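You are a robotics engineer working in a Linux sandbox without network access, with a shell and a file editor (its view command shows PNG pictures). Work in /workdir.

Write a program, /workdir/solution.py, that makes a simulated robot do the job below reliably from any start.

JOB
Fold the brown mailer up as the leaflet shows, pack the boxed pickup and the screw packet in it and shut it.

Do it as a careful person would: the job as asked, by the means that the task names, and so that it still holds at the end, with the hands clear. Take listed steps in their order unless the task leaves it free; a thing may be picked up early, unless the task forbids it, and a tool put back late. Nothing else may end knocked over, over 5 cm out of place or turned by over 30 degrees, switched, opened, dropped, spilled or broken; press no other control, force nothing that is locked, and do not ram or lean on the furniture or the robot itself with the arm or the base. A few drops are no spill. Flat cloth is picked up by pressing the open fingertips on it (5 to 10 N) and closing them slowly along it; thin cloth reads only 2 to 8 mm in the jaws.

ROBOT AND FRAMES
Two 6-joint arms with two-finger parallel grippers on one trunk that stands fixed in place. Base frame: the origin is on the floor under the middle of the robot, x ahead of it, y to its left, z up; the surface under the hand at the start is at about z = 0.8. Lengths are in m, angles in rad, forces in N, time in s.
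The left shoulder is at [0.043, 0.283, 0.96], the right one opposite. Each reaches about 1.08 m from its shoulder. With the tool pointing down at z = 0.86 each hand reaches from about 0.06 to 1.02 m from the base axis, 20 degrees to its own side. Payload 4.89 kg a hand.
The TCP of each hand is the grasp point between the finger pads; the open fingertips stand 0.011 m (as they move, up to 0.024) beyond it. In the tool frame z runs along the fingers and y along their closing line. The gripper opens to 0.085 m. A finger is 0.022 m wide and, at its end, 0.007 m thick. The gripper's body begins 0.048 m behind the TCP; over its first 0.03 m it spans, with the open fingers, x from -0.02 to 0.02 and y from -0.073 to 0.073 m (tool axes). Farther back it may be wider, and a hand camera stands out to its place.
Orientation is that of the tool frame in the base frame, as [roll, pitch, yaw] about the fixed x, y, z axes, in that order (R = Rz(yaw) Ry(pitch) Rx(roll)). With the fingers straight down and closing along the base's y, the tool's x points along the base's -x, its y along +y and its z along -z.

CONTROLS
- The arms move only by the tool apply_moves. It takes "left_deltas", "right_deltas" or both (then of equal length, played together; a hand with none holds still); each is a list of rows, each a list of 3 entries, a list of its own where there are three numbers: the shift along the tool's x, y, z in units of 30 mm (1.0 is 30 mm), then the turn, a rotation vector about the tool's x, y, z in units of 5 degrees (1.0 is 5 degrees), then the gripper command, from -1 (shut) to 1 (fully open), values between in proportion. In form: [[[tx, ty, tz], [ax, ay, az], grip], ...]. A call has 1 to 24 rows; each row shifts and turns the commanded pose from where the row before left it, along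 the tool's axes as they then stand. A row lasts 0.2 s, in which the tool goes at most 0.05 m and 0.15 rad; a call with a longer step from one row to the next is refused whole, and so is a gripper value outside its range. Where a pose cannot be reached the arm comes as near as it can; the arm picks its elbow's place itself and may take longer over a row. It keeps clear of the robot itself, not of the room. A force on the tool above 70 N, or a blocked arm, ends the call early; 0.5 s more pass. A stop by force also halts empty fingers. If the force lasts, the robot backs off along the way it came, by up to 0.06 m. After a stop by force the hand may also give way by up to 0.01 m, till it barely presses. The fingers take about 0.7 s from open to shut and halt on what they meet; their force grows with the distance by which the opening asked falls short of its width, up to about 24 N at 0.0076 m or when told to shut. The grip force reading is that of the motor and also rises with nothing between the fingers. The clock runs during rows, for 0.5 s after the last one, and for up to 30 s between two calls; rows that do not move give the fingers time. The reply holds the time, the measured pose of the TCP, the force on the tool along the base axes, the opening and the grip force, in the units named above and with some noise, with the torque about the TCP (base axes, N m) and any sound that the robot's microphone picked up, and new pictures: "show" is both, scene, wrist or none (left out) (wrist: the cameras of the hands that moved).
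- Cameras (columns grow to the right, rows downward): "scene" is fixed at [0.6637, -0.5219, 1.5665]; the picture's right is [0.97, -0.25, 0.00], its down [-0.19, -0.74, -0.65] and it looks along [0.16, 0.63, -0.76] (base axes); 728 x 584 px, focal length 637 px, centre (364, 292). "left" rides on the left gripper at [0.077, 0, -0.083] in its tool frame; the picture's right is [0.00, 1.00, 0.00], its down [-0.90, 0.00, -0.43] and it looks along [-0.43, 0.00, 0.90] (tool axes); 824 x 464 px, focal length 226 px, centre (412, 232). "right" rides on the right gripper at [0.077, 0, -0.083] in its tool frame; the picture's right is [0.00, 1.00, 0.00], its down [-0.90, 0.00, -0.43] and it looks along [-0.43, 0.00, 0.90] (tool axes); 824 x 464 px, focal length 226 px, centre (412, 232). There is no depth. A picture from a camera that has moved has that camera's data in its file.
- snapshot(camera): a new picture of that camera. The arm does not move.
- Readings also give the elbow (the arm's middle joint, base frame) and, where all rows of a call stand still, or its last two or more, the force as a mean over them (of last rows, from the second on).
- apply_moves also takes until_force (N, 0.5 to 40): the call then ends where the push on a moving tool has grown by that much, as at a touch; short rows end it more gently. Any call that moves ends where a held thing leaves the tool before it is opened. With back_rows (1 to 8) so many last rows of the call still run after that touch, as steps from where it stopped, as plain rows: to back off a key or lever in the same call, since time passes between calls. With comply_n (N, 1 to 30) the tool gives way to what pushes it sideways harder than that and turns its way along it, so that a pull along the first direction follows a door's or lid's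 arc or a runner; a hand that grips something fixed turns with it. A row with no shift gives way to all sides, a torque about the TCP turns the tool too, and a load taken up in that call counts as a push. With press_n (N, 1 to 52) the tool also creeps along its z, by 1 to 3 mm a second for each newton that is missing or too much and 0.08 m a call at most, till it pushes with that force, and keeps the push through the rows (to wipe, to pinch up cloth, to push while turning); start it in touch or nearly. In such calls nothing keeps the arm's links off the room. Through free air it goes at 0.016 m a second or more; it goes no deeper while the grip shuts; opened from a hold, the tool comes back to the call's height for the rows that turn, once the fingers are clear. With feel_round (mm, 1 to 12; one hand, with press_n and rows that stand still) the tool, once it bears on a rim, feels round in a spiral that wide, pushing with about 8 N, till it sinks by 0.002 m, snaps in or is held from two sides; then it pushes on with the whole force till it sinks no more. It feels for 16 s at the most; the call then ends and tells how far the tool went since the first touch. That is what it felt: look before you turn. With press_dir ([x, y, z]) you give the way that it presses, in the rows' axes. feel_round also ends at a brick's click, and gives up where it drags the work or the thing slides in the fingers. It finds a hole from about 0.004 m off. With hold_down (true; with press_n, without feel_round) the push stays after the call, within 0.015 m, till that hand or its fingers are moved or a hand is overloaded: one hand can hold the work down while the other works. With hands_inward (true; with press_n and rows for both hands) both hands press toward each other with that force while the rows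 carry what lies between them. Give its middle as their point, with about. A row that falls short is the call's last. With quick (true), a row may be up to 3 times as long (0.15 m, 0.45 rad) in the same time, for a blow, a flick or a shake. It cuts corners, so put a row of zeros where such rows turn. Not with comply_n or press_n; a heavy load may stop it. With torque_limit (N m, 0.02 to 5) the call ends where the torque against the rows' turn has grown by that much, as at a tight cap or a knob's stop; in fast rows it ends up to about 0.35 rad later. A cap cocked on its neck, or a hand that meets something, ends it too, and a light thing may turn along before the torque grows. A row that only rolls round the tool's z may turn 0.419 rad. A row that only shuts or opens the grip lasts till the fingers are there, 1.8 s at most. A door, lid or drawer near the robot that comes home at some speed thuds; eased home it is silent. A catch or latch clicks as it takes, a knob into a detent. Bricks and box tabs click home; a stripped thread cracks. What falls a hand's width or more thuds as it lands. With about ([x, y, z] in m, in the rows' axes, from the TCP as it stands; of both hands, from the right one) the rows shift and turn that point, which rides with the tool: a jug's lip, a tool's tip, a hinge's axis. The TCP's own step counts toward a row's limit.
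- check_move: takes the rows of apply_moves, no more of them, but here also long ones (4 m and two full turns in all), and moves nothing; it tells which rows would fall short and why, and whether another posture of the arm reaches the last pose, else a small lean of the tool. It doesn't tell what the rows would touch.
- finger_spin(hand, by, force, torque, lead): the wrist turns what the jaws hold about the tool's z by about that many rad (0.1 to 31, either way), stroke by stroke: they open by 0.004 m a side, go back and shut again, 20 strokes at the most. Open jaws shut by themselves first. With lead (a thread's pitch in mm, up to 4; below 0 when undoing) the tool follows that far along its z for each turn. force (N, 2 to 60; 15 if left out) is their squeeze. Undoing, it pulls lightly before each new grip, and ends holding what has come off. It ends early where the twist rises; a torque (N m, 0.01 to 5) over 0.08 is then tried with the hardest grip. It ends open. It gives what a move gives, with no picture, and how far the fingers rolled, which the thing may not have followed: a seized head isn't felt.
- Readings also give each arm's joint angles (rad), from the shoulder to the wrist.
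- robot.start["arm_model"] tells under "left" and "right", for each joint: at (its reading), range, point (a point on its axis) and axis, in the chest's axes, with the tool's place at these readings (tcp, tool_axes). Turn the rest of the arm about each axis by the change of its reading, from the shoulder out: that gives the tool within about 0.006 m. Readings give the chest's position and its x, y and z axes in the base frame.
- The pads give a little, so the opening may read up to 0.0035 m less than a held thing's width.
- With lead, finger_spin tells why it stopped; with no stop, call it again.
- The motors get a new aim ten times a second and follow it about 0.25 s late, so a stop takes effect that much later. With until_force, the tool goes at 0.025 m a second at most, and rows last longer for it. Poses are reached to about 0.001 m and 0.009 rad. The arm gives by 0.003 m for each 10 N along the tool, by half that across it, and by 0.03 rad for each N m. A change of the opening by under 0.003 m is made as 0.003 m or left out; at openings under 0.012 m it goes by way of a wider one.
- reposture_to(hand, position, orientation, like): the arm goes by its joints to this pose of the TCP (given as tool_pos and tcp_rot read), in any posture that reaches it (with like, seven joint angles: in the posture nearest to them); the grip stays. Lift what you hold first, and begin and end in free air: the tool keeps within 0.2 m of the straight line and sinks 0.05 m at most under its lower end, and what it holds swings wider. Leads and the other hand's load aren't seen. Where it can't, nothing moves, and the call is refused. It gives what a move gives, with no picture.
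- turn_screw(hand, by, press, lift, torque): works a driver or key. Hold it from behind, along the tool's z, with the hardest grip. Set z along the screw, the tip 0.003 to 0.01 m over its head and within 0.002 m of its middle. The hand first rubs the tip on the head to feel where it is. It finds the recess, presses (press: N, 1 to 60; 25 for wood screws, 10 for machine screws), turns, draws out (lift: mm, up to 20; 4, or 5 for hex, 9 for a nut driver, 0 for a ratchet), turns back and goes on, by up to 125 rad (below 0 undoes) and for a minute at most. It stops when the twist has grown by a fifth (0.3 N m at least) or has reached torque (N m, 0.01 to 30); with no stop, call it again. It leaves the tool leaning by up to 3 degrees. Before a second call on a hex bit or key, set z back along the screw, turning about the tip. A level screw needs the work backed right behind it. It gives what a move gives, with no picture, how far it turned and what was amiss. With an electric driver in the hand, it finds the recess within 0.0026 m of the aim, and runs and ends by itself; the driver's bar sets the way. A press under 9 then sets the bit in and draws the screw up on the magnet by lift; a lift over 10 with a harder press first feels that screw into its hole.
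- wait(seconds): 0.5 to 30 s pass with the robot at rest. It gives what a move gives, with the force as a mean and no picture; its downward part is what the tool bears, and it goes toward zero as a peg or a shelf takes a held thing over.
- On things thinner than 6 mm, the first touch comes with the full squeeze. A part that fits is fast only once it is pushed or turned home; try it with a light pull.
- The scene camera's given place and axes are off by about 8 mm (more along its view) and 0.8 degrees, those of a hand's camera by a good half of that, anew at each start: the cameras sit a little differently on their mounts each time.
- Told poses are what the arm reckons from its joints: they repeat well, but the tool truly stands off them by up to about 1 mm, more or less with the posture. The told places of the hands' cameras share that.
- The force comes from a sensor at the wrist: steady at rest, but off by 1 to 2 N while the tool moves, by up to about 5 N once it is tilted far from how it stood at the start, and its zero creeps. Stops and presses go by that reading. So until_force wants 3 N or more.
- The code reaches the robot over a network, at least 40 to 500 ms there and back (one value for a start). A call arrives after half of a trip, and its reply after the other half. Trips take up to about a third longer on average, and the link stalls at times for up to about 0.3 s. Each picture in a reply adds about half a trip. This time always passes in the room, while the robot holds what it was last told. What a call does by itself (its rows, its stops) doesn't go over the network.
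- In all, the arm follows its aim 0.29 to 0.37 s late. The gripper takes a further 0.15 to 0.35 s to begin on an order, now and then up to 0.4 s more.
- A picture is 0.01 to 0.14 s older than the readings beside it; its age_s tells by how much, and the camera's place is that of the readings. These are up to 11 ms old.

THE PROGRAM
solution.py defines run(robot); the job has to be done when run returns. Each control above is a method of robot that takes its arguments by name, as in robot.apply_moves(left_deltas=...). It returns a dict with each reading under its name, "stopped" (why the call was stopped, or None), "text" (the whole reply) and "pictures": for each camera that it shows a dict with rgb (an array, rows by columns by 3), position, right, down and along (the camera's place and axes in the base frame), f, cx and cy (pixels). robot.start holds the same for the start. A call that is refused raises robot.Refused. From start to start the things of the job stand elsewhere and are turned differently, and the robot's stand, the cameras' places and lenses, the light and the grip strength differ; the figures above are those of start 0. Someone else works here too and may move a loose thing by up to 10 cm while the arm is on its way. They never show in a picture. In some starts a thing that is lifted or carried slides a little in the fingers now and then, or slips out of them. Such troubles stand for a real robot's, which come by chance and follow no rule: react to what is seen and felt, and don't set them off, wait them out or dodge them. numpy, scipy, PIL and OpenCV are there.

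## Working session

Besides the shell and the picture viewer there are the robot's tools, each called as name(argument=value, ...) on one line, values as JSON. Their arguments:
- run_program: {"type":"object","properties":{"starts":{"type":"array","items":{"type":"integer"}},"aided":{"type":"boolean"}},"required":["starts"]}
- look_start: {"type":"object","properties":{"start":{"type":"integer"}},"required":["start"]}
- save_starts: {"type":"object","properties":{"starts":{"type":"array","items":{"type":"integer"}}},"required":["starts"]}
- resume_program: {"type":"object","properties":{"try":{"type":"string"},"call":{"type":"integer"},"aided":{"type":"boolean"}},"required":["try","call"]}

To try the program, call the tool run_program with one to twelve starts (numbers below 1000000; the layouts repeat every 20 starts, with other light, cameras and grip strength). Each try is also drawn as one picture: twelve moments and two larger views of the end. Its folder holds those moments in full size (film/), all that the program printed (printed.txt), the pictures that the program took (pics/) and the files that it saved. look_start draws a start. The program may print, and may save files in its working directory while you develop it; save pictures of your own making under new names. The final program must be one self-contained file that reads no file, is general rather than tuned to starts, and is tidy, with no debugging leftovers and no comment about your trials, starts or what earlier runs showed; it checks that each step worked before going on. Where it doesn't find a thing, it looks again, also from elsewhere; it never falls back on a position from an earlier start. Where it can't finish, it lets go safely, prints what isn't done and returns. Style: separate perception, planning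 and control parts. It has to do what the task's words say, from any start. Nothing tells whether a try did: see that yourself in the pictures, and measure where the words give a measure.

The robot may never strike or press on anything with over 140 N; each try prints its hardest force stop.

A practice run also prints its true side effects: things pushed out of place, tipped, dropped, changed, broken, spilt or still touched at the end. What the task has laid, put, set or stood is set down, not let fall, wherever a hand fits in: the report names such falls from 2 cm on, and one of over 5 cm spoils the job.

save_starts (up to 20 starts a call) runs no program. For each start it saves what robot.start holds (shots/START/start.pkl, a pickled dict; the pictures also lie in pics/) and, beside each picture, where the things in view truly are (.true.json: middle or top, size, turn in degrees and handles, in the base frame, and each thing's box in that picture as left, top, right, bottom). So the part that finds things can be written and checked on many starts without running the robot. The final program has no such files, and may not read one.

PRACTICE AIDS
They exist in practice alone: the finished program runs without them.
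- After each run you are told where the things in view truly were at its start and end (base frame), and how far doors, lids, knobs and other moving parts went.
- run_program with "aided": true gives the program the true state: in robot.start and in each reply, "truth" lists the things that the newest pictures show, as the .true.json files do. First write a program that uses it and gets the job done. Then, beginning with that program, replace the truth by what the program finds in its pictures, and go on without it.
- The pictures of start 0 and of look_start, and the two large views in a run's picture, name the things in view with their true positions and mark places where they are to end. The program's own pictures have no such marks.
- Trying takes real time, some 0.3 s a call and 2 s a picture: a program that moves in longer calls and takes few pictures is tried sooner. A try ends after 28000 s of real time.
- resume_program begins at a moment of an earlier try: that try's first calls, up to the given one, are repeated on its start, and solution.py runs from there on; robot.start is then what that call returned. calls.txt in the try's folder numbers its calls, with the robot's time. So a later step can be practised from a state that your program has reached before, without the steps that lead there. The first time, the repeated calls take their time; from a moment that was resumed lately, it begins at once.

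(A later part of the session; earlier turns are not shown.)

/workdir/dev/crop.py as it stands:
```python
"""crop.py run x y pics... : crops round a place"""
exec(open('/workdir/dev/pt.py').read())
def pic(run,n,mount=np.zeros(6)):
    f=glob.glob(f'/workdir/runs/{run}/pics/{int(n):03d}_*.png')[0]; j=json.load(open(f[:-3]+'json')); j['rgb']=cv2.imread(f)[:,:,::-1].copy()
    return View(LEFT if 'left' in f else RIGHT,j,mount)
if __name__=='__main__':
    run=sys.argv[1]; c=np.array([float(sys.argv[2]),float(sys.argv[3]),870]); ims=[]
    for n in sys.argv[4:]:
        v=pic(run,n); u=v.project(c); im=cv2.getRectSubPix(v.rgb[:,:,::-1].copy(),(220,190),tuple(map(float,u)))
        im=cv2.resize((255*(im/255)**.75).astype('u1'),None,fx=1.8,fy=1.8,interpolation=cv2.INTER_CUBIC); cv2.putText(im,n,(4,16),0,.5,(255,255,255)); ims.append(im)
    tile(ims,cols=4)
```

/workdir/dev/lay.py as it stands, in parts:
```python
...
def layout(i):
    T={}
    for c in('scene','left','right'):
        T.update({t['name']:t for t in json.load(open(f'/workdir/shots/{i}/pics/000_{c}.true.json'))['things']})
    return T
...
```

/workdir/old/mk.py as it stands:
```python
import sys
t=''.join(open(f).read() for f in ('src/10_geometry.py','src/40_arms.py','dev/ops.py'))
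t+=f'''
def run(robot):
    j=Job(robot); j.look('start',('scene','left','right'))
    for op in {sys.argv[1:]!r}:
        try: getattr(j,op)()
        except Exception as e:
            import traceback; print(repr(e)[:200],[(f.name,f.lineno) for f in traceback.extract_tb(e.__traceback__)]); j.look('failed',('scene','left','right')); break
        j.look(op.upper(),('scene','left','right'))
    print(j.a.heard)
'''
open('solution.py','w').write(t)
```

View /workdir/runs/072_start72008/pics/475_left.png

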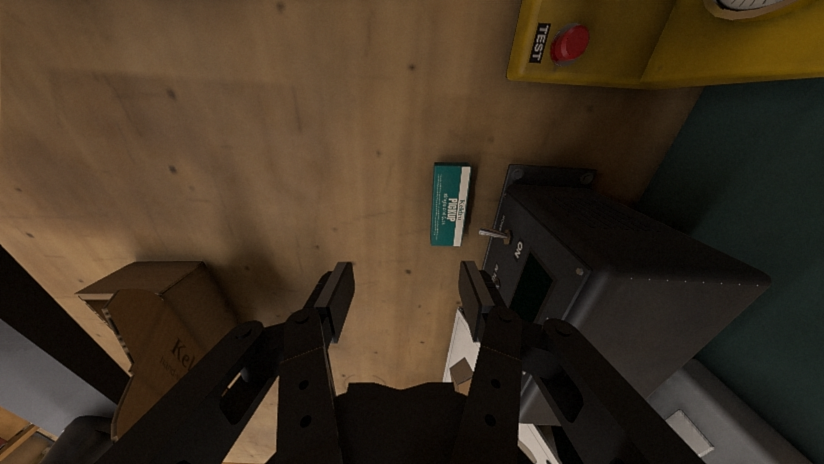

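```bash
cd /workdir && cat src/30_perception.py
```

```text
# ---------------------------------------------------------------------------
# Perception. The card is nearly the colour of the bench, so the mailer is found
# by laying a model of its edges over the pictures of both hand cameras.
# ---------------------------------------------------------------------------

DIRECTIONS = 16


def edge_filters():
    """For each direction of a line, a filter for steps across it and one for thin stripes."""
    x, y = np.meshgrid(np.arange(-8, 9), np.arange(-8, 9))
    filters = []
    for angle in np.arange(DIRECTIONS) * np.pi / DIRECTIONS:
        along = (x * np.cos(angle) + y * np.sin(angle)) / 3.5
        across = (y * np.cos(angle) - x * np.sin(angle)) / 1.4
        bell = np.exp(-(along ** 2 + across ** 2) / 2)
        pair = [bell * (wave - np.average(wave, weights=bell))
                for wave in (np.sin(1.1 * across), np.cos(1.1 * across))]
        filters.append([(kernel / np.linalg.norm(kernel)).astype(np.float32) for kernel in pair])
    return filters


class View:
    """A picture of a hand camera. `mount` corrects its told place: a shift, then a turn."""

    FILTERS = edge_filters()

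    def __init__(self, side, picture, mount):
        self.side, self.rgb = side, np.asarray(picture["rgb"], np.uint8)
        self.focal, self.centre = picture["f"], np.array([picture["cx"], picture["cy"]]) - 0.5
        self.told = (1000 * np.array(picture["position"], float),
                     np.array([picture[key] for key in ("right", "down", "along")], float).T)
        self.remount(mount)
        value = self.rgb.max(axis=2)
        dark = cv2.erode((value < 0.42 * np.percentile(value, 70)).astype(np.uint8), np.ones((7, 7)))
        self.blind = cv2.dilate(dark, np.ones((13, 13)), borderType=cv2.BORDER_CONSTANT, borderValue=1) > 0

    def remount(self, mount):
        position, axes = self.told
        self.position, self.axes = position + axes @ mount[:3], axes @ turn(mount[3:], 1)

    @cached_property
    def edges(self):
        """How clearly, from 0 to 255, a line of each direction runs through each pixel."""
        red, green, blue = cv2.split(np.log(self.rgb.astype(np.float32) + 8))
        shades = cv2.merge([(red + green + blue) / 3, blue - (red + green) / 2])
        energies = [np.sqrt(sum(cv2.filter2D(shades, -1, kernel) ** 2 for kernel in pair).sum(axis=2))
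                    for pair in self.FILTERS]
        usual = np.median([energy[::4, ::4][~self.blind[::4, ::4]] for energy in energies])
        clutter = 2.5 * usual + cv2.GaussianBlur(sum(energies) / DIRECTIONS, (0, 0), 4)
        return np.array([np.uint8(np.rint(255 * energy / (energy + clutter))) * ~self.blind for energy in energies])

    @cached_property
    def tint(self):
        """Redness, blueness and brightness, taken against those of the bench."""
        red, green, blue = cv2.split(np.log(self.rgb.astype(np.float32) + 8))
        tint = cv2.merge([red - green, blue - green, green])
        return tint - np.median(tint[~self.blind], axis=0)

    def patches(self, item):
        return cv2.inRange(self.tint, *zip(item.redness, item.blueness, (-1.15, 4)))

    def project(self, points):
        local = (points - self.position) @ self.axes
        return self.centre + self.focal * local[..., :2] / np.maximum(local[..., 2:], 1e-3)

    def on_level(self, pixels, height):
        flat = (np.asarray(pixels, float) - self.centre) / self.focal
        rays = flat @ self.axes[:, :2].T + self.axes[:, 2]
        return self.position + rays * (height - self.position[2]) / np.minimum(rays[..., 2:], -1e-3)

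    def _inside(self, pixels):
        return np.clip(pixels, 0, np.array(self.blind.shape[::-1]) - 1.51)

    def sees(self, pixels):
        index = np.rint(self._inside(pixels)).astype(int)
        return ~self.blind[index[..., 1], index[..., 0]]

    def lines(self, points, tangents):
        pixels = self.project(points)
        return pixels, self.project(points + tangents) - pixels

    def edge_at(self, pixels, runs):
        layer = np.rint(np.arctan2(runs[..., 1], runs[..., 0]) * DIRECTIONS / np.pi).astype(int) % DIRECTIONS
        (du, dv), (u, v) = np.modf(np.moveaxis(self._inside(pixels), -1, 0))
        u, v, edges = u.astype(int), v.astype(int), self.edges
        return ((edges[layer, v, u] * (1 - du) + edges[layer, v, u + 1] * du) * (1 - dv)
                + (edges[layer, v + 1, u] * (1 - du) + edges[layer, v + 1, u + 1] * du) * dv) / 255


class Wireframe:
    """Points along the cut edges, creases and slots of the mailer, and where folding puts them."""

    SPACING = 7.0

    def __init__(self):
        self.names = list(PANELS)
        lines = [(0, (x, -9), (x, 9)) for x in (-81.2, 81.2)]
        self.borders = np.tile([0.0, 0.0, 1.0], (len(PANELS), 8, 1))
        for index, panel in enumerate(PANELS.values()):
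            outline = np.array(panel.outline, float)
            for corner, (a, b) in enumerate(zip(outline, np.roll(outline, -1, axis=0))):
                lines.append((index, a, b))
                border = np.cross([*a, 1], [*b, 1])
                self.borders[index, corner] = border * np.sign(border @ [*outline.mean(axis=0), 1])
        samples = []
        for index, a, b in lines:
            a, run = np.append(a, CARD / 2), np.append(np.subtract(b, a), 0)
            count = max(1, round(np.linalg.norm(run) / self.SPACING))
            for point in a + np.outer((np.arange(count) + 0.5) / count, run):
                samples.append((index, point, run / np.linalg.norm(run), self._neighbour(index, point)))
        self.panel, self.points, self.tangents, self.neighbour = map(np.array, zip(*samples))

    def _neighbour(self, index, point):
        """The panel beyond the crease that the point lies on, or -1 on a cut edge."""
        for other, panel in enumerate(PANELS.values()):
            hinged = self.names[index] == panel.parent or PANELS[self.names[index]].parent == self.names[other]
            if hinged and cv2.pointPolygonTest(np.float32(panel.outline), point[:2].tolist(), True) > -0.1:
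                return other
        return -1

    def folded(self, mailer):
        """For each panel, the turn and the shift that take it from the flat blank to its place."""
        placed = {"floor": (mailer.frame.axes, mailer.frame.origin)}
        for name, angle in mailer.folds.items():
            panel = PANELS[name]
            axes, shift = placed[panel.parent]
            spin = np.outer(Z, panel.flat) - np.outer(panel.flat, Z)
            bent = axes @ (np.eye(3) + np.sin(np.radians(angle)) * spin
                           + (1 - np.cos(np.radians(angle))) * spin @ spin)
            placed[name] = bent, shift + (axes - bent) @ (panel.flat * panel.hinge + Z * CARD / 2)
        return [np.array(part) for part in zip(*placed.values())]

    def edges(self, folded, eye):
        """Points and tangents; a crease shows on that face of the card which is turned to the eye."""
        axes, shifts = folded[0][self.panel], folded[1][self.panel]
        points, normals = np.einsum("nij,nj->ni", axes, self.points) + shifts, axes[:, :, 2]
        facing = np.sign(np.sum((eye - points) * normals, axis=1)) * (self.neighbour >= 0)
        return points + normals * facing[:, None] * CARD / 2, np.einsum("nij,nj->ni", axes, self.tangents)

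    def showing(self, folded, eye, points):
        """How much each point should show: not at all if hidden, little on a crease that is flat."""
        axes, shifts = folded
        ends, start = (points - shifts[:, None]) @ axes, (eye - shifts[:, None]) @ axes
        crosses = (ends[..., 2] * np.sign(start[..., 2])) < -0.5
        hits = ends + (start - ends) * ends[..., 2:] / (ends[..., 2:] - start[..., 2:] + 1e-9)
        hits[..., 2] = 1
        hidden = (crosses & (hits @ self.borders.transpose(0, 2, 1) > 0).all(axis=2)).any(axis=0)
        bend = 1 - np.sum(axes[self.panel, :, 2] * axes[self.neighbour, :, 2], axis=1)
        return np.where(self.neighbour < 0, 1.0, np.clip(2 * bend, 0, 0.7)) * ~hidden


WIREFRAME = Wireframe()


def support(mailer, views):
    """How well the pictures bear out the model's edges: in sum, and as a mean."""
    folded, strengths, weights = WIREFRAME.folded(mailer), [], []
    for view in views:
        points, tangents = WIREFRAME.edges(folded, view.position)
        pixels, runs = view.lines(points, tangents)
        strengths.append(view.edge_at(pixels, runs))
        weights.append(WIREFRAME.showing(folded, view.position, points) * view.sees(pixels)
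                       * np.minimum(np.linalg.norm(runs, axis=1), 1))
    total, weight = np.sum(np.multiply(strengths, weights)), np.sum(weights)
    return total - 0.38 * weight, total / max(weight, 40)


def settle(model, spreads, views, reaches):
    """The numbers for which `model(numbers)` lies best on the nearest edges in the pictures."""
    numbers = np.zeros(len(spreads))
    for reach in reaches:
        folded, targets = WIREFRAME.folded(model(numbers)), []
        offsets = np.arange(-reach, reach + 0.1, 0.25)
        for view in views:
            points, tangents = WIREFRAME.edges(folded, view.position)
            pixels, runs = view.lines(points, tangents)
            normals = runs[:, ::-1] * (1, -1) / (np.linalg.norm(runs, axis=1, keepdims=True) + 1e-9)
            profile = view.edge_at(pixels + offsets[:, None, None] * normals, runs)
            nearest = np.argmax(gaussian_filter1d(profile, 2, axis=0) - 0.05 * (offsets[:, None] / reach) ** 2, axis=0)
            weights = (WIREFRAME.showing(folded, view.position, points) * (abs(offsets[nearest]) < reach)
                       * np.clip(profile.max(axis=0) - 0.35, 0, 0.3))
            targets.append((pixels + offsets[nearest, None] * normals, normals, np.sqrt(weights)))

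        def misfits(trial):
            folded = WIREFRAME.folded(model(trial))
            parts = [trial / spreads]
            for view, (pixels, normals, weights) in zip(views, targets):
                gap = np.sum((view.project(WIREFRAME.edges(folded, view.position)[0]) - pixels) * normals, axis=1)
                parts.append(2 * weights * gap / (1 + (3 * gap / reach) ** 2) ** 0.35)
            return np.concatenate(parts)

        numbers = least_squares(misfits, numbers, x_scale=spreads, max_nfev=6).x
    return numbers


def search_places(mailer, views, reach, most_twist):
    """The two likeliest places of the mailer within `reach` of where it was, judged by its level edges."""
    cell, folded = 2.5, WIREFRAME.folded(mailer)
    points, tangents = WIREFRAME.edges(folded, views[0].position)
    showing = np.array([WIREFRAME.showing(folded, view.position, points) > 0.5 for view in views])
    used = np.flatnonzero(showing.any(axis=0) & (abs(tangents[:, 2]) < 0.2))
    arms = points[used] - mailer.frame.origin
    steps, margin = int(reach / cell), int(np.linalg.norm(arms[:, :2], axis=1).max() / cell) + 2
    axis = np.arange(-steps - margin, steps + margin + 1) * cell
    grid = mailer.frame.origin + axis[:, None, None] * X + axis[None, :, None] * Y

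    @lru_cache(maxsize=None)
    def evidence(height, heading, seen_by):
        total = np.zeros(grid.shape[:2], np.float32)
        for view in compress(views, seen_by):
            pixels, runs = view.lines(grid + height * Z, turn(Z, heading)[:, 0])
            total += (view.edge_at(pixels, runs) - 0.25) * view.sees(pixels)
        return total

    found = []
    for twist in range(-most_twist, most_twist + 1, 2):
        votes = np.zeros((2 * steps + 1,) * 2, np.float32)
        for index, (x, y, z) in zip(used, arms @ turn(Z, twist).T):
            heading = np.degrees(np.arctan2(tangents[index, 1], tangents[index, 0])) + twist
            layer = evidence(2 * round(z / 2), round(heading / 10) * 10 % 180, tuple(showing[:, index]))
            votes += layer[margin + round(x / cell):, margin + round(y / cell):][:len(votes), :len(votes)]
        best = np.unravel_index(votes.argmax(), votes.shape)
        found.append((votes[best], twist, grid[best[0] + margin, best[1] + margin]))
    places = []
    for _, twist, origin in sorted(found, key=lambda entry: -entry[0]):
        frame = Frame(origin, wrapped(mailer.frame.yaw + twist))
        if not any(frame.near(other, 12, 6) for other in places):
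            places.append(frame)
    return [mailer._replace(frame=frame) for frame in places[:2]]


def fit_mailer(mailer, views, loose=()):
    def model(change):
        folds = {name: mailer.folds[name] + by for name, by in zip(loose, change[3:])}
        return refolded(mailer, folds)._replace(frame=mailer.frame.moved(*change[:3]))

    return model(settle(model, np.array([8, 8, 4] + [6] * len(loose)), views, (4, 2.5, 1.5)))


def scan_folds(mailer, views, loose):
    """Swing each loose panel through its range; it takes clear edges to move one far."""
    for name, (low, high) in loose.items():
        angles = np.arange(low, high, 2.0)
        doubt = 1.5 * len(views) * np.minimum(((angles - mailer.folds[name]) / 25) ** 2, 1)
        trials = [refolded(mailer, {name: angle}) for angle in angles]
        mailer = trials[np.argmax([support(trial, views)[0] for trial in trials] - doubt)]
    return mailer


def find_mailer(guesses, views, reach, twist, loose=()):
    """Of several guesses at its folds, the mailer that the pictures bear out best."""
    fits = [fit_mailer(place, views) for guess in guesses for place in search_places(guess, views, reach, twist)]
    if loose:
        fits = [fit_mailer(scan_folds(fit, views, loose), views, loose) for fit in fits]
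    return max(fits, key=lambda fit: support(fit, views)[0])


def shows(mailer, views):
    return support(mailer, views)[1] > 0.5


def track_mailer(before, hoped, views):
    """The mailer after a step that may or may not have done what was hoped, or None."""
    worked = [name for name in FLAT if hoped.folds[name] != before.folds[name]]
    guesses = [hoped] + [refolded(hoped, side_folds(side, SPRUNG))
                         for side in HAND if f"{HAND[side]} wall top" in worked]
    guesses += [before] if worked or not before.frame.near(hoped.frame, 20, 5) else []
    swaying = [name for name in ("front wall", "back wall", "lid", "tuck flap") if abs(hoped.folds[name]) > 10]
    loose = {name: np.sort([before.folds[name], hoped.folds[name]]) + (-22, 18)
             for name in FLAT if name in worked + swaying}
    for reach, twist in ((45, 12), (160, 60)):
        found = find_mailer(guesses, views, reach, twist, loose)
        if shows(found, views):
            return found
    return None


def has_moved(mailer, view):
    here, best = fit_mailer(mailer, [view]), find_mailer([mailer], [view], 120, 30)
    return support(best, [view])[0] > max(support(here, [view])[0], 0) + 8 and not best.frame.near(mailer.frame, 9, 4)


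def find_blank(views):
    """Before the cameras are calibrated their views don't agree, so each is searched alone."""
    guess = Mailer(Frame((680, 0, BENCH_HEIGHT), 0), FLAT)
    fits = [(find_mailer([guess], [view], 340, 180), view) for view in views]
    return max(fits, key=lambda fit: support(fit[0], fit[1:])[0])[0]


def right_way_round(blank, views):
    """But for its lid, the blank looks the same after half a turn."""
    turned = blank._replace(frame=Frame(blank.frame.origin, wrapped(blank.frame.yaw + 180)))
    return max(blank, turned, key=lambda guess: support(guess, views)[0])


def calibrate(blank, views):
    """The errors of the cameras' mounts, and the blank's place, on which all views of it agree."""
    def model(numbers):
        for view in views:
            view.remount(numbers[:6] if view.side == LEFT else numbers[6:12])
        return blank._replace(frame=Frame(blank.frame.origin + numbers[12:15], blank.frame.yaw + numbers[15]))

    def pixels(mailers):
        return np.ravel([view.project(mailer.frame.to_base(WIREFRAME.points[WIREFRAME.panel == 0][::8]))
                         for mailer, view in zip(mailers, views)])

    spreads = np.array([5, 5, 5, 1, 1, 1] * 2 + [15, 15, 10, 4])
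    seen = pixels([find_mailer([blank], [view], 45, 6) for view in views])
    rough = least_squares(lambda trial: np.append(trial / spreads, (pixels([model(trial)] * len(views)) - seen) / 4),
                          0 * spreads, x_scale=spreads, loss="soft_l1").x
    numbers = rough + settle(lambda change: model(rough + change), spreads, views, (6, 4, 3, 2, 1.5))
    return {LEFT: numbers[:6], RIGHT: numbers[6:12]}, model(numbers)


def find_bench(views, height):
    """The bench's front edge, or None: the one line before the robot that all views see at its height."""
    yaws, distances = np.arange(-120, -60, 0.4), np.arange(150, 560, 1.5)
    grid = distances[:, None, None] * Y + np.arange(-260, 261, 10)[:, None] * X
    faintness = 0
    for view in views:
        clarity = []
        for yaw in yaws:
            frame = Frame(height * Z, yaw)
            pixels, runs = view.lines(frame.to_base(grid), frame.axes[:, 0])
            clarity.append((view.edge_at(pixels, runs).sum(axis=1) + 2) / (view.sees(pixels).sum(axis=1) + 8))
        faintness = faintness + 2 / (clarity + maximum_filter(clarity, 3)) / len(views)
    row, column = np.unravel_index(np.argmin(faintness), faintness.shape)
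    return Frame(height * Z, yaws[row]).moved(y=distances[column]) if faintness.min() < 2.7 else None


def beyond_outline(item, frame, view, pixels):
    """How far each pixel lies outside the outline that the item would have at this place."""
    corners = np.array([(x, y, z) for x in (-0.5, 0.5) for y in (-0.5, 0.5) for z in (0, 1)]) * item.size
    sides = ConvexHull(view.project(frame.to_base(corners))).equations
    return (sides[:, :2] @ pixels.T + sides[:, 2:]).max(axis=0)


def fit_item(item, view, likeness, near):
    """How clearly the item stands out at the place near here that fits best, and that place."""
    size = view.focal * item.size[0] / np.linalg.norm(near - view.position)
    pixels = np.argwhere(np.ones_like(likeness))[:, ::-1]
    pixels = pixels[np.linalg.norm(pixels - view.project(near), axis=1) < size]
    values = likeness[pixels[:, 1], pixels[:, 0]]

    def frame(place):
        return Frame(near + (*place[:2], 0), place[2])

    def misfit(place):
        return -values @ np.clip(0.5 - beyond_outline(item, frame(place), view, pixels) / 2, 0, 1)

    start = min((yaw * Z for yaw in range(0, 180, 10)), key=misfit)
    best = frame(minimize(misfit, start, method="Nelder-Mead",
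                          options={"initial_simplex": start + 5 * np.eye(4, 3), "maxfev": 90}).x)
    outside = beyond_outline(item, best, view, pixels)
    within, around = values[outside < -0.5], values[(outside > 2) & (outside < 4 + size / 10)]
    return (within.sum() / (len(within) + 5) - np.maximum(around, 0).sum() / (len(around) + 5)), best


def spot_item(item, view, height):
    """A fit for each whole patch of the item's colour that is about its size and not far off."""
    coloured = cv2.morphologyEx(view.patches(item), cv2.MORPH_CLOSE, np.ones((3, 3)))
    unlike_bench = np.clip(10 * np.linalg.norm(view.tint * (1, 1, 0.2), axis=2) - 2.2, -1, 0.6)
    count, labels = cv2.connectedComponents(coloured)
    for label in np.setdiff1d(range(1, count), np.concatenate([labels[0], labels[-1], labels[:, 0], labels[:, -1]])):
        pixels = np.argwhere(labels == label)[:, ::-1]
        near, *beside = view.on_level(pixels.mean(axis=0) + np.eye(3, 2, -1), height + item.size[2] / 2)
        share = len(pixels) * np.linalg.norm(np.cross(*(beside - near))) / (item.size[0] * item.size[1])
        if 0.25 < share < 2.5 and np.hypot(*near[:2]) < 1150 and np.linalg.norm(near - view.position) < 750:
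            yield fit_item(item, view, np.where(coloured, 1.0, unlike_bench), np.array([*near[:2], height]))


def lies_in(item, box, view):
    """Whether the item's colour shows low down between the walls of the box."""
    pixels = np.argwhere(view.patches(item))[:, ::-1]
    points = box.from_base(view.on_level(pixels, box.origin[2] + 28))
    return np.all(abs(points[:, :2]) < (HALF_LENGTH, HALF_WIDTH), axis=1).sum() > 80


class Eyes:
    """Takes pictures with the hand cameras and keeps what is known of their mounts."""

    def __init__(self, robot):
        self.robot = robot
        self.mounts = {side: np.zeros(6) for side in HAND}

    def view(self, side):
        return View(side, self.robot.snapshot(camera=HAND[side])["pictures"][HAND[side]], self.mounts[side])

    def views(self):
        return [self.view(side) for side in HAND]
```

```bash
cd /workdir && cat dev/mk.py dev/mkr.py dev/t_item.py; cat dev/lay.py; ls shots | head -50; ls shots/8 shots/8/pics; cat runs/072_start72008/pics/475_left.json
```

```text
"""mk.py first last [try] [+extra.py]  |  mk.py final"""
import sys,glob,pickle
a=sys.argv[1:]; t='\n\n'.join(open(f).read() for f in sorted(glob.glob('src/[1-5]*.py'))); S=None
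if a!=['final']:
    t+=''.join(open(f).read() for f in ['dev/aid.py']+[x[1:] for x in a if x[0]=='+']); a=[x for x in a if x[0]!='+']
    if len(a)>2:
        g={}; exec(t,g); names=g['NAMES']; S=pickle.load(open(f'runs/{a[2]}/states.pkl','rb'))[names[names.index(a[0])-1]]; print('resume call',S['n'])
    t+=f'\ndef run(robot):\n    dev_run(robot,{a[0]!r},{a[1]!r},{S!r})\n'
open('solution.py','w').write(t)
"""mkr.py run call step like_run : state for resuming an unaided try after the look that ends at `call`; step = the step just done"""
import sys; A=sys.argv[1:]; __name__='x'; exec(open('/workdir/dev/crop.py').read())
run,call,step,like=A[0],int(A[1]),A[2],A[3]
calls=[int(l.split()[0]) for l in open(f'runs/{run}/calls.txt') if 'snapshot' in l]
nums=sorted({int(os.path.basename(f)[:3]) for f in glob.glob(f'runs/{run}/pics/*.png')})[-len(calls):]
V=[pic(run,n) for n in nums[:14]]; M,b=calibrate(find_blank(V[4:6]),V[6:]); [v.remount(M[v.side]) for v in V]; bench=find_bench(V[:4],b.frame.origin[2])
S=pickle.load(open(f'runs/{like}/states.pkl','rb'))[step]; k=calls.index(call); W=[pic(run,n) for n in nums[k-3:k+1]]; [v.remount(M[v.side]) for v in W]
g=Mailer(Frame([*S['mailer'][0][:2],b.frame.origin[2]],S['mailer'][1]),S['mailer'][2]); h=refolded(g,{n:g.folds[n]+.1 for n in FLAT if 'wing' in n and g.folds[n]>30})
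m=track_mailer(g,h,W); print(m.frame.origin,m.frame.yaw,{short(n):round(a) for n,a in m.folds.items()})
told={}
for v in W[2:]:
    p=Frame((0,0,800),-90,v.side).pose((195,20,195),attitude(28,-5)); told[v.side]=((v.told[0]-p.axes@(77,0,-83)).tolist(),p.axes.tolist(),0.)
S.update(bench=(bench.origin.tolist(),bench.yaw),mailer=(m.frame.origin.tolist(),m.frame.yaw,{k:float(v) for k,v in m.folds.items()}),told=told,n=call,mounts={h:v.tolist() for h,v in M.items()},measured=True)
f=f'runs/{run}/states.pkl'; D=pickle.load(open(f,'rb')) if os.path.exists(f) else {}; D[step]=S; pickle.dump(D,open(f,'wb')); print(told)
exec(open('dev/pt.py').read())
def rep(v,T,z):
    o=[]
    for it in(PICKUP,SCREWS):
        for sc,fr in spot_item(it,v,z):
            d=err(fr,tframe(T[it.name])); d[2]=(d[2]+90)%180-90
            if sc>.35 or np.hypot(*d[:2])<30:o.append('%s%.0f%s'%(it.name[0],sc*100,str(d.round().astype(int).tolist()).replace(' ','') if np.hypot(*d[:2])<30 else '!'))
    return o
for i in range(20): print(i,*[re.sub(r'\[.*,','[',e) for v in start_views(i) for e in rep(v,layout(i),800)],end='; ')
for i in(1,3,14):
    S=shots('040_start%d'%i); M,z=calib(S,False); T=layout(i); print()
    for k,s in enumerate([s for s in S if s['tag']=='survey'][2:]+[s for s in S if s['tag']=='pack1'][:2]+[s for s in S if s['tag']=='pack2'][:2]):
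        t0=time.time(); print(*rep(view(s,M),T,z),end=' | ')
print(time.time()-t0)
import json,numpy as np,pickle
def layout(i):
    T={}
    for c in('scene','left','right'):
        T.update({t['name']:t for t in json.load(open(f'/workdir/shots/{i}/pics/000_{c}.true.json'))['things']})
    return T
if __name__=='__main__':
  names=set()
  for i in range(20):
    T=layout(i); f=T['felt polishing block']; a=np.radians(f['yaw']); ex=np.array([np.cos(a),np.sin(a)]); ey=np.array([-ex[1],ex[0]])
    d=np.array(f['centre'][:2])@ey-.347
    B=lambda n:'(%4.0f %4.0f %4.0f)'%(np.array(T[n]['centre'][:2])@ex*1e3,(np.array(T[n]['centre'][:2])@ey-d)*1e3,(T[n]['yaw']-f['yaw']+180)%360-180) if n in T else '--'
    s=pickle.load(open(f'/workdir/shots/{i}/start.pkl','rb'))
    print(i,'yaw %.0f edge %.0f z %.3f'%(f['yaw']+90,d*1e3,f['foot_top_z'][0]),'M',B('brown mailer'),'P',B('boxed pickup'),'S',B('screw packet'),'felt %.0f'%(np.array(f['centre'][:2])@ex*1e3),T['brown mailer']['size'][0],np.round(s['left_tool_pos'],2),np.round(s['right_tool_pos'],2))
    names|={n for n in T if not n.startswith('brown')}
    if i==13: print({n:B(n) for n in T if not n.startswith('brown') and 'centre' in T[n] and 'yaw' in T[n]})
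  print(names)
0
1
10
11
12
13
14
15
16
17
18
19
2
3
4
5
6
7
8
9
shots/8:
pics
start.pkl

shots/8/pics:
000_left.json
000_left.png
000_left.true.json
000_right.json
000_right.png
000_right.true.json
000_scene.json
000_scene.png
000_scene.true.json
{"position": [0.8446, 0.2528, 1.035], "right": [0.9992, -0.0343, -0.0182], "down": [-0.0212, -0.8746, 0.4844], "along": [-0.0325, -0.4837, -0.8746], "f": 225.6, "cx": 412.0, "cy": 232.0, "age_s": 0.135}
```

```bash
cd /workdir && python3 dev/lay.py; cat dev/crop.py dev/pt.py dev/aid.py; python3 - <<'E'
import sys; sys.path.insert(0,'dev')
from lay import *
for i in (8,13,6):
    T=layout(i)
    for n,t in T.items():
        if not n.startswith('brown'): print(i,{k:v for k,v in t.items() if k!='box'})
    break
E
```

```text
0 yaw 8 edge 353 z 0.800 M ( 119  412  150) P (-149  492  -85) S ( 276  533    6) felt 523 0.176 [0.51 0.23 1.07] [ 0.57 -0.26  1.07]
1 yaw -1 edge 238 z 0.800 M (   1  346   93) P (-225  514   77) S ( 228  505  -16) felt 458 0.176 [0.61 0.18 1.06] [ 0.55 -0.28  1.07]
"""crop.py run x y pics... : crops round a place"""
exec(open('/workdir/dev/pt.py').read())
def pic(run,n,mount=np.zeros(6)):
    f=glob.glob(f'/workdir/runs/{run}/pics/{int(n):03d}_*.png')[0]; j=json.load(open(f[:-3]+'json')); j['rgb']=cv2.imread(f)[:,:,::-1].copy()
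    return View(LEFT if 'left' in f else RIGHT,j,mount)
if __name__=='__main__':
    run=sys.argv[1]; c=np.array([float(sys.argv[2]),float(sys.argv[3]),870]); ims=[]
    for n in sys.argv[4:]:
        v=pic(run,n); u=v.project(c); im=cv2.getRectSubPix(v.rgb[:,:,::-1].copy(),(220,190),tuple(map(float,u)))
        im=cv2.resize((255*(im/255)**.75).astype('u1'),None,fx=1.8,fy=1.8,interpolation=cv2.INTER_CUBIC); cv2.putText(im,n,(4,16),0,.5,(255,255,255)); ims.append(im)
    tile(ims,cols=4)
"""helpers for offline perception tests: exec(open('dev/pt.py').read())"""
import sys,glob,pickle,time,os,json; sys.path.insert(0,'/workdir/dev')
for f in sorted(glob.glob('/workdir/src/[1-3]*.py')): exec(compile(open(f).read(),f,'exec'))
from lay import layout
np.set_printoptions(precision=1,suppress=True,linewidth=200); cv2.setNumThreads(1)
SIDE={'left':LEFT,'right':RIGHT}; ZERO={h:np.zeros(6) for h in HAND}
def shots(run): return pickle.load(open(f'/workdir/runs/{run}/shots.pkl','rb'))
def view(s,mounts=ZERO):
    p=dict(s['picture']); p['rgb']=cv2.imdecode(p['rgb'],1)[:,:,::-1].copy(); h=SIDE[s['camera']]; return View(h,p,mounts[h])
def start_views(i):
    s=pickle.load(open(f'/workdir/shots/{i}/start.pkl','rb')); return [View(h,s['pictures'][n],np.zeros(6)) for h,n in HAND.items()]
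def tframe(t): return Frame([t['centre'][0]*1e3,t['centre'][1]*1e3,800],t['yaw'])
def truth(ss):
    T={}
    for s in ss: T.update(s['truth'])
    return T
def fine_frame(T):
    """mailer frame refined by the pivots of floor-hinged panels"""
    f=tframe(T['brown mailer']); A=[(0,0)]; B=[T['brown mailer']['centre'][:2]]
    for n,p in PANELS.items():
        t=T.get('brown mailer '+n)
        if t and p.parent=='floor': A.append(p.flat[:2]*p.hinge); B.append(t['pivot'][:2])
    A=np.c_[A,np.zeros(len(A))]; B=np.array(B)*1e3
    return f.moved(*least_squares(lambda q:np.r_[(f.moved(*q).to_base(A)[:,:2]-B).ravel(),q[2]],np.zeros(3)).x)
def guess(s): g=s['guess']; return Mailer(Frame(g[0],g[1]),{k:g[2][k] for k in FLAT})
def err(f,t): return np.r_[t.from_base(f.origin)[:2],wrapped(f.yaw-t.yaw)]
def short(n): return ''.join(w[0] for w in n.split())
def draw(m,v,k=3,pad=25):
    F=WIREFRAME.folded(m); P,T=WIREFRAME.edges(F,v.position); w=WIREFRAME.showing(F,v.position,P); uv=v.project(P)
    im=cv2.resize((255*(v.rgb[:,:,::-1]/255)**.8).astype('u1'),None,fx=k,fy=k,interpolation=cv2.INTER_CUBIC)
    for p in uv[w>.2]: cv2.circle(im,tuple(np.rint(((p+.5)*k-.5)*16).astype(int)),16,(0,255,0),-1,cv2.LINE_AA,4)
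    a=np.maximum(uv.min(0)-pad,0).astype(int)*k; b=(uv.max(0)+pad).astype(int)*k; return im[a[1]:b[1],a[0]:b[0]]
def tile(ims,out='/workdir/view/p.jpg',cols=2):
    H=max(i.shape[0] for i in ims); W=max(i.shape[1] for i in ims); S=np.zeros((-(-len(ims)//cols)*H,cols*W,3),'u1')
    for k,i in enumerate(ims): S[k//cols*H:k//cols*H+i.shape[0],k%cols*W:k%cols*W+i.shape[1]]=i if i.ndim==3 else i[...,None]
    cv2.imwrite(out,S,[1,90])
def calib(S,show=True):
    E=[s for s in S if s['tag']=='edge'][2:10]; V=[view(s) for s in E]; T=fine_frame(truth(E)); m=find_blank(V[:2])
    M,c=calibrate(m,V)
    if show: print('before',err(m.frame,T),'after',err(c.frame,T),'z %.1f'%c.frame.origin[2],M[LEFT],M[RIGHT],np.array([100*support(c,[v])[1] for v in V]).round())
    return M,c.frame.origin[2]


import pickle,time
class Spy:
    def __init__(s,r): s.r=r; s.start=r.start; s.Refused=r.Refused; s.n=0; s.shots=[]; s.tag=''; s.T={t['name']:t for t in r.start.get('truth',[])}; s.new={}; s.real='chest position' in r.start; s.fmax=0; s.log=[]
    def __getattr__(s,k):
        f=getattr(s.r,k)
        def g(**kw):
            o=f(**kw); s.n+=1
            if k=='apply_moves':
                s.fmax=max(s.fmax,*[np.linalg.norm(o[h+'_force']) for h in HAND.values()])
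                s.log.append((s.n,s.tag,{a:b for a,b in o.items() if a not in('pictures','truth','text')}))
                for l in o['text'].splitlines():
                    if not re.match(r'(left|right)(_| joints)|time_s|chest|truth',l) and l.strip() and 'as much as was asked' not in l: s.said.append('#%d %s'%(s.n,'click' if 'click' in l else 'lost' if LOST in l else l[:100]))
            if k=='snapshot':
                new={t['name']:t for t in o.get('truth',[])}; s.T.update(new); s.new.update(new)
                if s.real:
                    p=dict(o['pictures'][kw['camera']]); p['rgb']=cv2.imencode('.png',p['rgb'][:,:,::-1],[16,1])[1]; j=s.job
                    s.shots.append(dict(n=s.n,tag=s.tag,camera=kw['camera'],picture=p,truth=new,mounts=j.eyes.mounts,guess=plain(j.mailer),before=plain(j.last_seen)))
            return o
        return g
def plain(m): return m and (m.frame.origin.tolist(),m.frame.yaw,{k:float(v) for k,v in m.folds.items()})
def short(n): return ''.join(w[0] for w in n.split())
def true_mailer(T,guess):
    m=T.get('brown mailer'); f=Frame([m['centre'][0]*1000,m['centre'][1]*1000,800],m['yaw']) if m else guess.frame
    return Mailer(f,{n:T.get('brown mailer '+n,{'now':guess.folds[n] if guess else 0})['now'] for n in FLAT})
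NAMES='survey hook front carry1 back1 back2 carry2 earsR earsL liftR sideR liftL sideL carry3 bend pack1 pack2 wingR tuck wingL shut'.split()
class DevJob(Job):
    def perceive(s): Job.look(s)
    def look(s):
        r=s.arms.robot; tag=r.tag; r.tag='after '+tag; r.new={}; old,hope=s.last_seen,s.mailer
        try: s.perceive()
        finally: r.tag=tag
        m=s.mailer; t=true_mailer(r.new,m)
        def off(l,a,b,lim): d=[*b.from_base(a.origin)[:2],wrapped(a.yaw-b.yaw)]; return [l+'(%.0f %.0f %.0f)'%tuple(d)] if np.abs(d).max()>lim else []
        print(tag,'#%d'%r.n,*off('d',m.frame,hope.frame,3),*off('ERR',m.frame,t.frame,2),*[f'{short(n)}={a:.0f}'+(f'/{t.folds[n]:.0f}' if abs(a-t.folds[n])>4 else '') for n,a in m.folds.items() if abs(a-old.folds[n])>3 or abs(a-t.folds[n])>16],*(['F%.0f'%r.fmax] if r.fmax>30 else []),*r.said,end='; '); r.said=[]; r.fmax=0
    def state(s): return dict(bench=(s.bench.origin.tolist(),s.bench.yaw),mailer=plain(s.mailer),told={h:(p.position.tolist(),p.axes.tolist(),float(p.opening)) for h,p in s.arms.told.items()},n=s.arms.robot.n,mounts={h:v.tolist() for h,v in s.eyes.mounts.items()},shoulders={h:v.tolist() for h,v in s.shoulders.items()})
    def restore(s,S):
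        s.bench=Frame(*S['bench']); s.level=800.; s.mailer=s.last_seen=Mailer(Frame(*S['mailer'][:2]),S['mailer'][2]); s.arms.robot.n=S['n']
        s.arms.told={h:Pose(np.array(p[0]),np.array(p[1]),p[2]) for h,p in S['told'].items()}; s.eyes.mounts={h:np.array(v) for h,v in S['mounts'].items()}; s.shoulders={h:np.array(v) for h,v in S['shoulders'].items()}
        if S.get('measured'): s.arms.told={h:p._replace(position=s.arms.measured(h).position) for h,p in s.arms.told.items()}
def dev_run(robot,first,last,state=None,kind=None,after=None):
    r=Spy(robot); r.said=[]; j=r.job=(kind or DevJob)(r); states={}
    if state: j.restore(state)
    for k in range(NAMES.index(first),NAMES.index(last)+1):
        n=r.tag=NAMES[k]
        try:
            if k: j.carry_out(list(j.steps())[k-1])
            else: j.survey(); print('edge %.0f yaw %.1f z %.1f'%(j.bench.origin@j.bench.axes[:,1],j.bench.yaw+90,j.level),'#%d'%r.n,end='; ')
            states[n]=j.state()
            if after: after(n,j)
        except Exception as e:
            import traceback; print('FAILED',n,repr(e)[:200],[(f.name,f.lineno) for f in traceback.extract_tb(e.__traceback__)][1:],r.said); break
    if r.real: pickle.dump(r.shots,open('shots.pkl','wb')); pickle.dump(states,open('states.pkl','wb')); pickle.dump(r.log,open('log.pkl','wb'))
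8 {'name': 'boxed pickup', 'centre': [0.813, 0.12, 0.809], 'size': [0.092, 0.036, 0.018], 'yaw': -96.0, 'tilt': 0, 'foot_top_z': [0.8, 0.818]}
8 {'name': 'screw packet', 'centre': [0.787, -0.29, 0.808], 'size': [0.06, 0.04, 0.016], 'yaw': -101.0, 'tilt': 0, 'foot_top_z': [0.8, 0.816]}
8 {'name': 'felt polishing block', 'centre': [0.578, -0.541, 0.818], 'size': [0.065, 0.045, 0.036], 'yaw': -96.0, 'tilt': 0, 'foot_top_z': [0.8, 0.836]}
8 {'name': 'open wax tin', 'centre': [0.737, -0.557, 0.81], 'size': [0.11, 0.107, 0.02], 'yaw': -96.0, 'tilt': 0, 'foot_top_z': [0.8, 0.82]}
8 {'name': 'nine-volt battery', 'centre': [0.666, 0.679, 0.812], 'size': [0.048, 0.026, 0.017], 'yaw': -96.0, 'tilt': 0, 'foot_top_z': [0.804, 0.821]}
8 {'name': 'fret rubber', 'centre': [0.899, -0.427, 1.292], 'size': [0.07, 0.03, 0.025], 'yaw': -88.0, 'tilt': 0, 'foot_top_z': [1.28, 1.305]}
8 {'name': 'battery tray', 'centre': [0.686, 0.644, 0.808], 'size': [0.15, 0.11, 0.016], 'yaw': -96.0, 'tilt': 0, 'foot_top_z': [0.8, 0.816]}Traceback (most recent call last):
  File "/workdir/dev/lay.py", line 10, in <module>
    T=layout(i); f=T['felt polishing block']; a=np.radians(f['yaw']); ex=np.array([np.cos(a),np.sin(a)]); ey=np.array([-ex[1],ex[0]])
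                   ~^^^^^^^^^^^^^^^^^^^^^^^^
KeyError: 'felt polishing block'
```

```bash
cd /workdir && python3 - <<'E'
import sys; sys.path.insert(0,'dev')
from lay import *
seen={}
ref={}
for i in range(20):
    T=layout(i)
    key=[k for k in ('felt polishing block','battery tray','open wax tin') if k in T]
    if not key: print(i,'no ref',[n for n in T if not n.startswith('brown')]); continue
    f=T[key[0]]; a=np.radians(f['yaw']); ex=np.array([np.cos(a),np.sin(a)]); ey=np.array([-ex[1],ex[0]])
    o=np.array(f['centre'][:2])*1e3
    if key[0]=='felt polishing block': o=o-338*ey-480*ex
    else: o=o-ref[key[0]][0]*ex-ref[key[0]][1]*ey
    row=[]
    for n,t in T.items():
        if n.startswith('brown mailer '): continue
        c=np.array(t['centre'][:2])*1e3-o; p=(c@ex,c@ey)
        ref.setdefault(n,p); seen.setdefault(n,[]).append((i,round(p[0]),round(p[1]),t))
        if n in('boxed pickup','screw packet','brown mailer'): row.append('%s(%4.0f %4.0f %4.0f)'%(n[:3],*p,(t['yaw']-f['yaw']+90)%180-90))
    print(i,'yaw %3.0f edge %3.0f x0 %4.0f'%(f['yaw']+90,o@ey,o@ex),*sorted(row))
for n,v in seen.items():
    if n in('boxed pickup','screw packet','brown mailer'): continue
    t=v[0][3]; print(n,[(a,b,c) for a,b,c,_ in v][:6],t.get('size'),t.get('foot_top_z'),t['centre'][2])
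print([v[0][3] for n,v in seen.items() if 'tuner' in n])
E
```

```text
0 yaw   8 edge 362 x0   43 box(-191  483  -85) bro(  76  403  -30) scr( 234  524    6)
1 yaw  -1 edge 247 x0  -22 box(-203  505   77) bro(  23  337  -87) scr( 250  496  -16)
2 no ref ['boxed pickup', 'screw packet', 'bench tuner switch']
3 yaw -15 edge 307 x0 -223 box(-151  514   -6) bro( -71  344   61) scr( 187  480    7)
4 yaw   7 edge 277 x0   95 box(-213  474  -12) bro( 103  333  -22) scr( 222  494    6)Traceback (most recent call last):
  File "<stdin>", line 12, in <module>
KeyError: 'battery tray'
```

View /workdir/runs/072_start72008/pics/472_left.png

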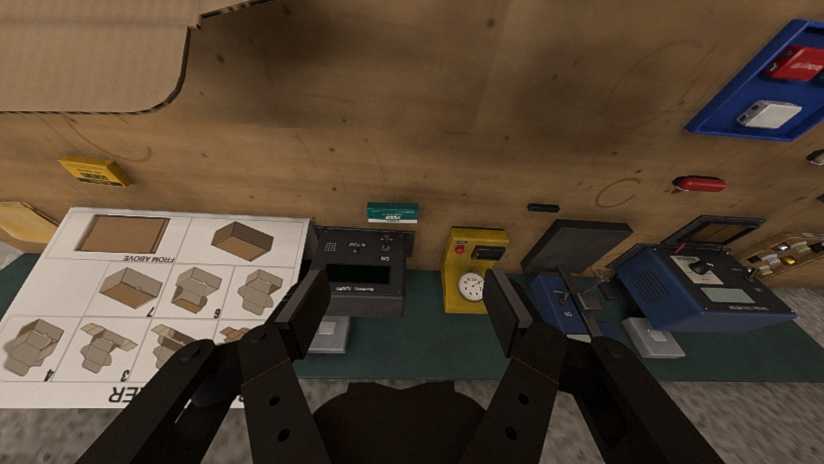

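```bash
cd /workdir && cat > dev/t_room.py <<'E'
import sys; sys.path.insert(0,'/workdir/dev')
from lay import *
seen={}; ref={}; BF={}
for rep in range(3):
  for i in range(20):
    if i in BF: continue
    T=layout(i)
    key=[k for k in ('felt polishing block','battery tray','open wax tin','mailer leaflet') if k in T and (k in ref or k[0]=='f')]
    if not key: continue
    f=T[key[0]]; a=np.radians(f['yaw']-(ref[key[0]][2] if key[0] in ref else 0)); ex=np.array([np.cos(a),np.sin(a)]); ey=np.array([-ex[1],ex[0]])
    o=np.array(f['centre'][:2])*1e3
    if key[0]=='felt polishing block': o=o-338*ey-480*ex
    else: o=o-ref[key[0]][0]*ex-ref[key[0]][1]*ey
    row=[]; BF[i]=(o,np.degrees(a))
    for n,t in T.items():
        if n.startswith('brown mailer '): continue
        c=np.array(t['centre'][:2])*1e3-o; p=(c@ex,c@ey,t.get('yaw',0)-np.degrees(a))
        ref.setdefault(n,p); seen.setdefault(n,[]).append((i,round(p[0]),round(p[1]),t))
        if n in('boxed pickup','screw packet','brown mailer'): row.append('%s(%4.0f %4.0f %4.0f)'%(n[:3],*p[:2],(p[2]+90)%180-90))
    if __name__=='__main__': print(i,'yaw %3.0f edge %3.0f x0 %4.0f'%(np.degrees(a)+90,o@ey,o@ex),*sorted(row))
if __name__=='__main__':
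  for n,v in seen.items():
    if n in('boxed pickup','screw packet','brown mailer'): continue
    t=v[0][3]; print(n,[(a,b,c) for a,b,c,_ in v][:4],t.get('size'),t.get('foot_top_z'),t['centre'][2])
  print([v[0][3] for n,v in seen.items() if 'tuner' in n])
E
python3 dev/t_room.py
```

```text
0 yaw   8 edge 362 x0   43 box(-191  483  -85) bro(  76  403  -30) scr( 234  524    6)
1 yaw  -1 edge 247 x0  -22 box(-203  505   77) bro(  23  337  -87) scr( 250  496  -16)
3 yaw -15 edge 307 x0 -223 box(-151  514   -6) bro( -71  344   61) scr( 187  480    7)
4 yaw   7 edge 277 x0   95 box(-213  474  -12) bro( 103  333  -22) scr( 222  494    6)
8 yaw  -6 edge 293 x0   -2 box(-202  503    0) bro( 116  343   31) scr( 209  520   -5)
11 yaw  -9 edge 319 x0  -34 box(-216  491  -77) bro( -41  399   72) scr( 232  495   25)
13 yaw -14 edge 320 x0  -70 box(-192  513  -60) bro(  17  315   21) scr( 256  513    3)
14 yaw   8 edge 392 x0   42 box(-222  514    2) bro(  65  328   15) scr( 214  522    0)
16 yaw  -2 edge 302 x0   57 box(-196  489   -5) bro( 101  343  -30) scr( 195  514   29)
17 yaw  -9 edge 395 x0   54 box(-228  508  -22) bro(  26  386  -68) scr( 234  476    8)
18 yaw  13 edge 350 x0    2 box(-177  493   81) bro( 116  336   34) scr( 237  520   14)
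19 yaw -12 edge 382 x0 -125 box(-231  513   39) bro(  80  338  -45) scr( 215  494    2)
5 yaw  -2 edge 398 x0   93 box(-239  512   14) bro( -12  373   -9) scr( 212  522  -26)
felt polishing block [(0, 480, 338), (1, 480, 338), (3, 480, 338), (4, 480, 338)] [0.065, 0.045, 0.036] [0.8, 0.836] 0.818
open wax tin [(4, 481, 498), (8, 479, 498), (17, 482, 498), (19, 482, 499)] [0.11, 0.107, 0.02] [0.8, 0.82] 0.81
nine-volt battery [(8, -743, 298), (14, -707, 360), (5, -743, 297)] [0.048, 0.026, 0.017] [0.804, 0.821] 0.812
fret rubber [(8, 333, 645)] [0.07, 0.03, 0.025] [1.28, 1.305] 1.292
battery tray [(8, -710, 322), (14, -710, 335), (5, -710, 322)] [0.15, 0.11, 0.016] [0.8, 0.816] 0.808
[]
```

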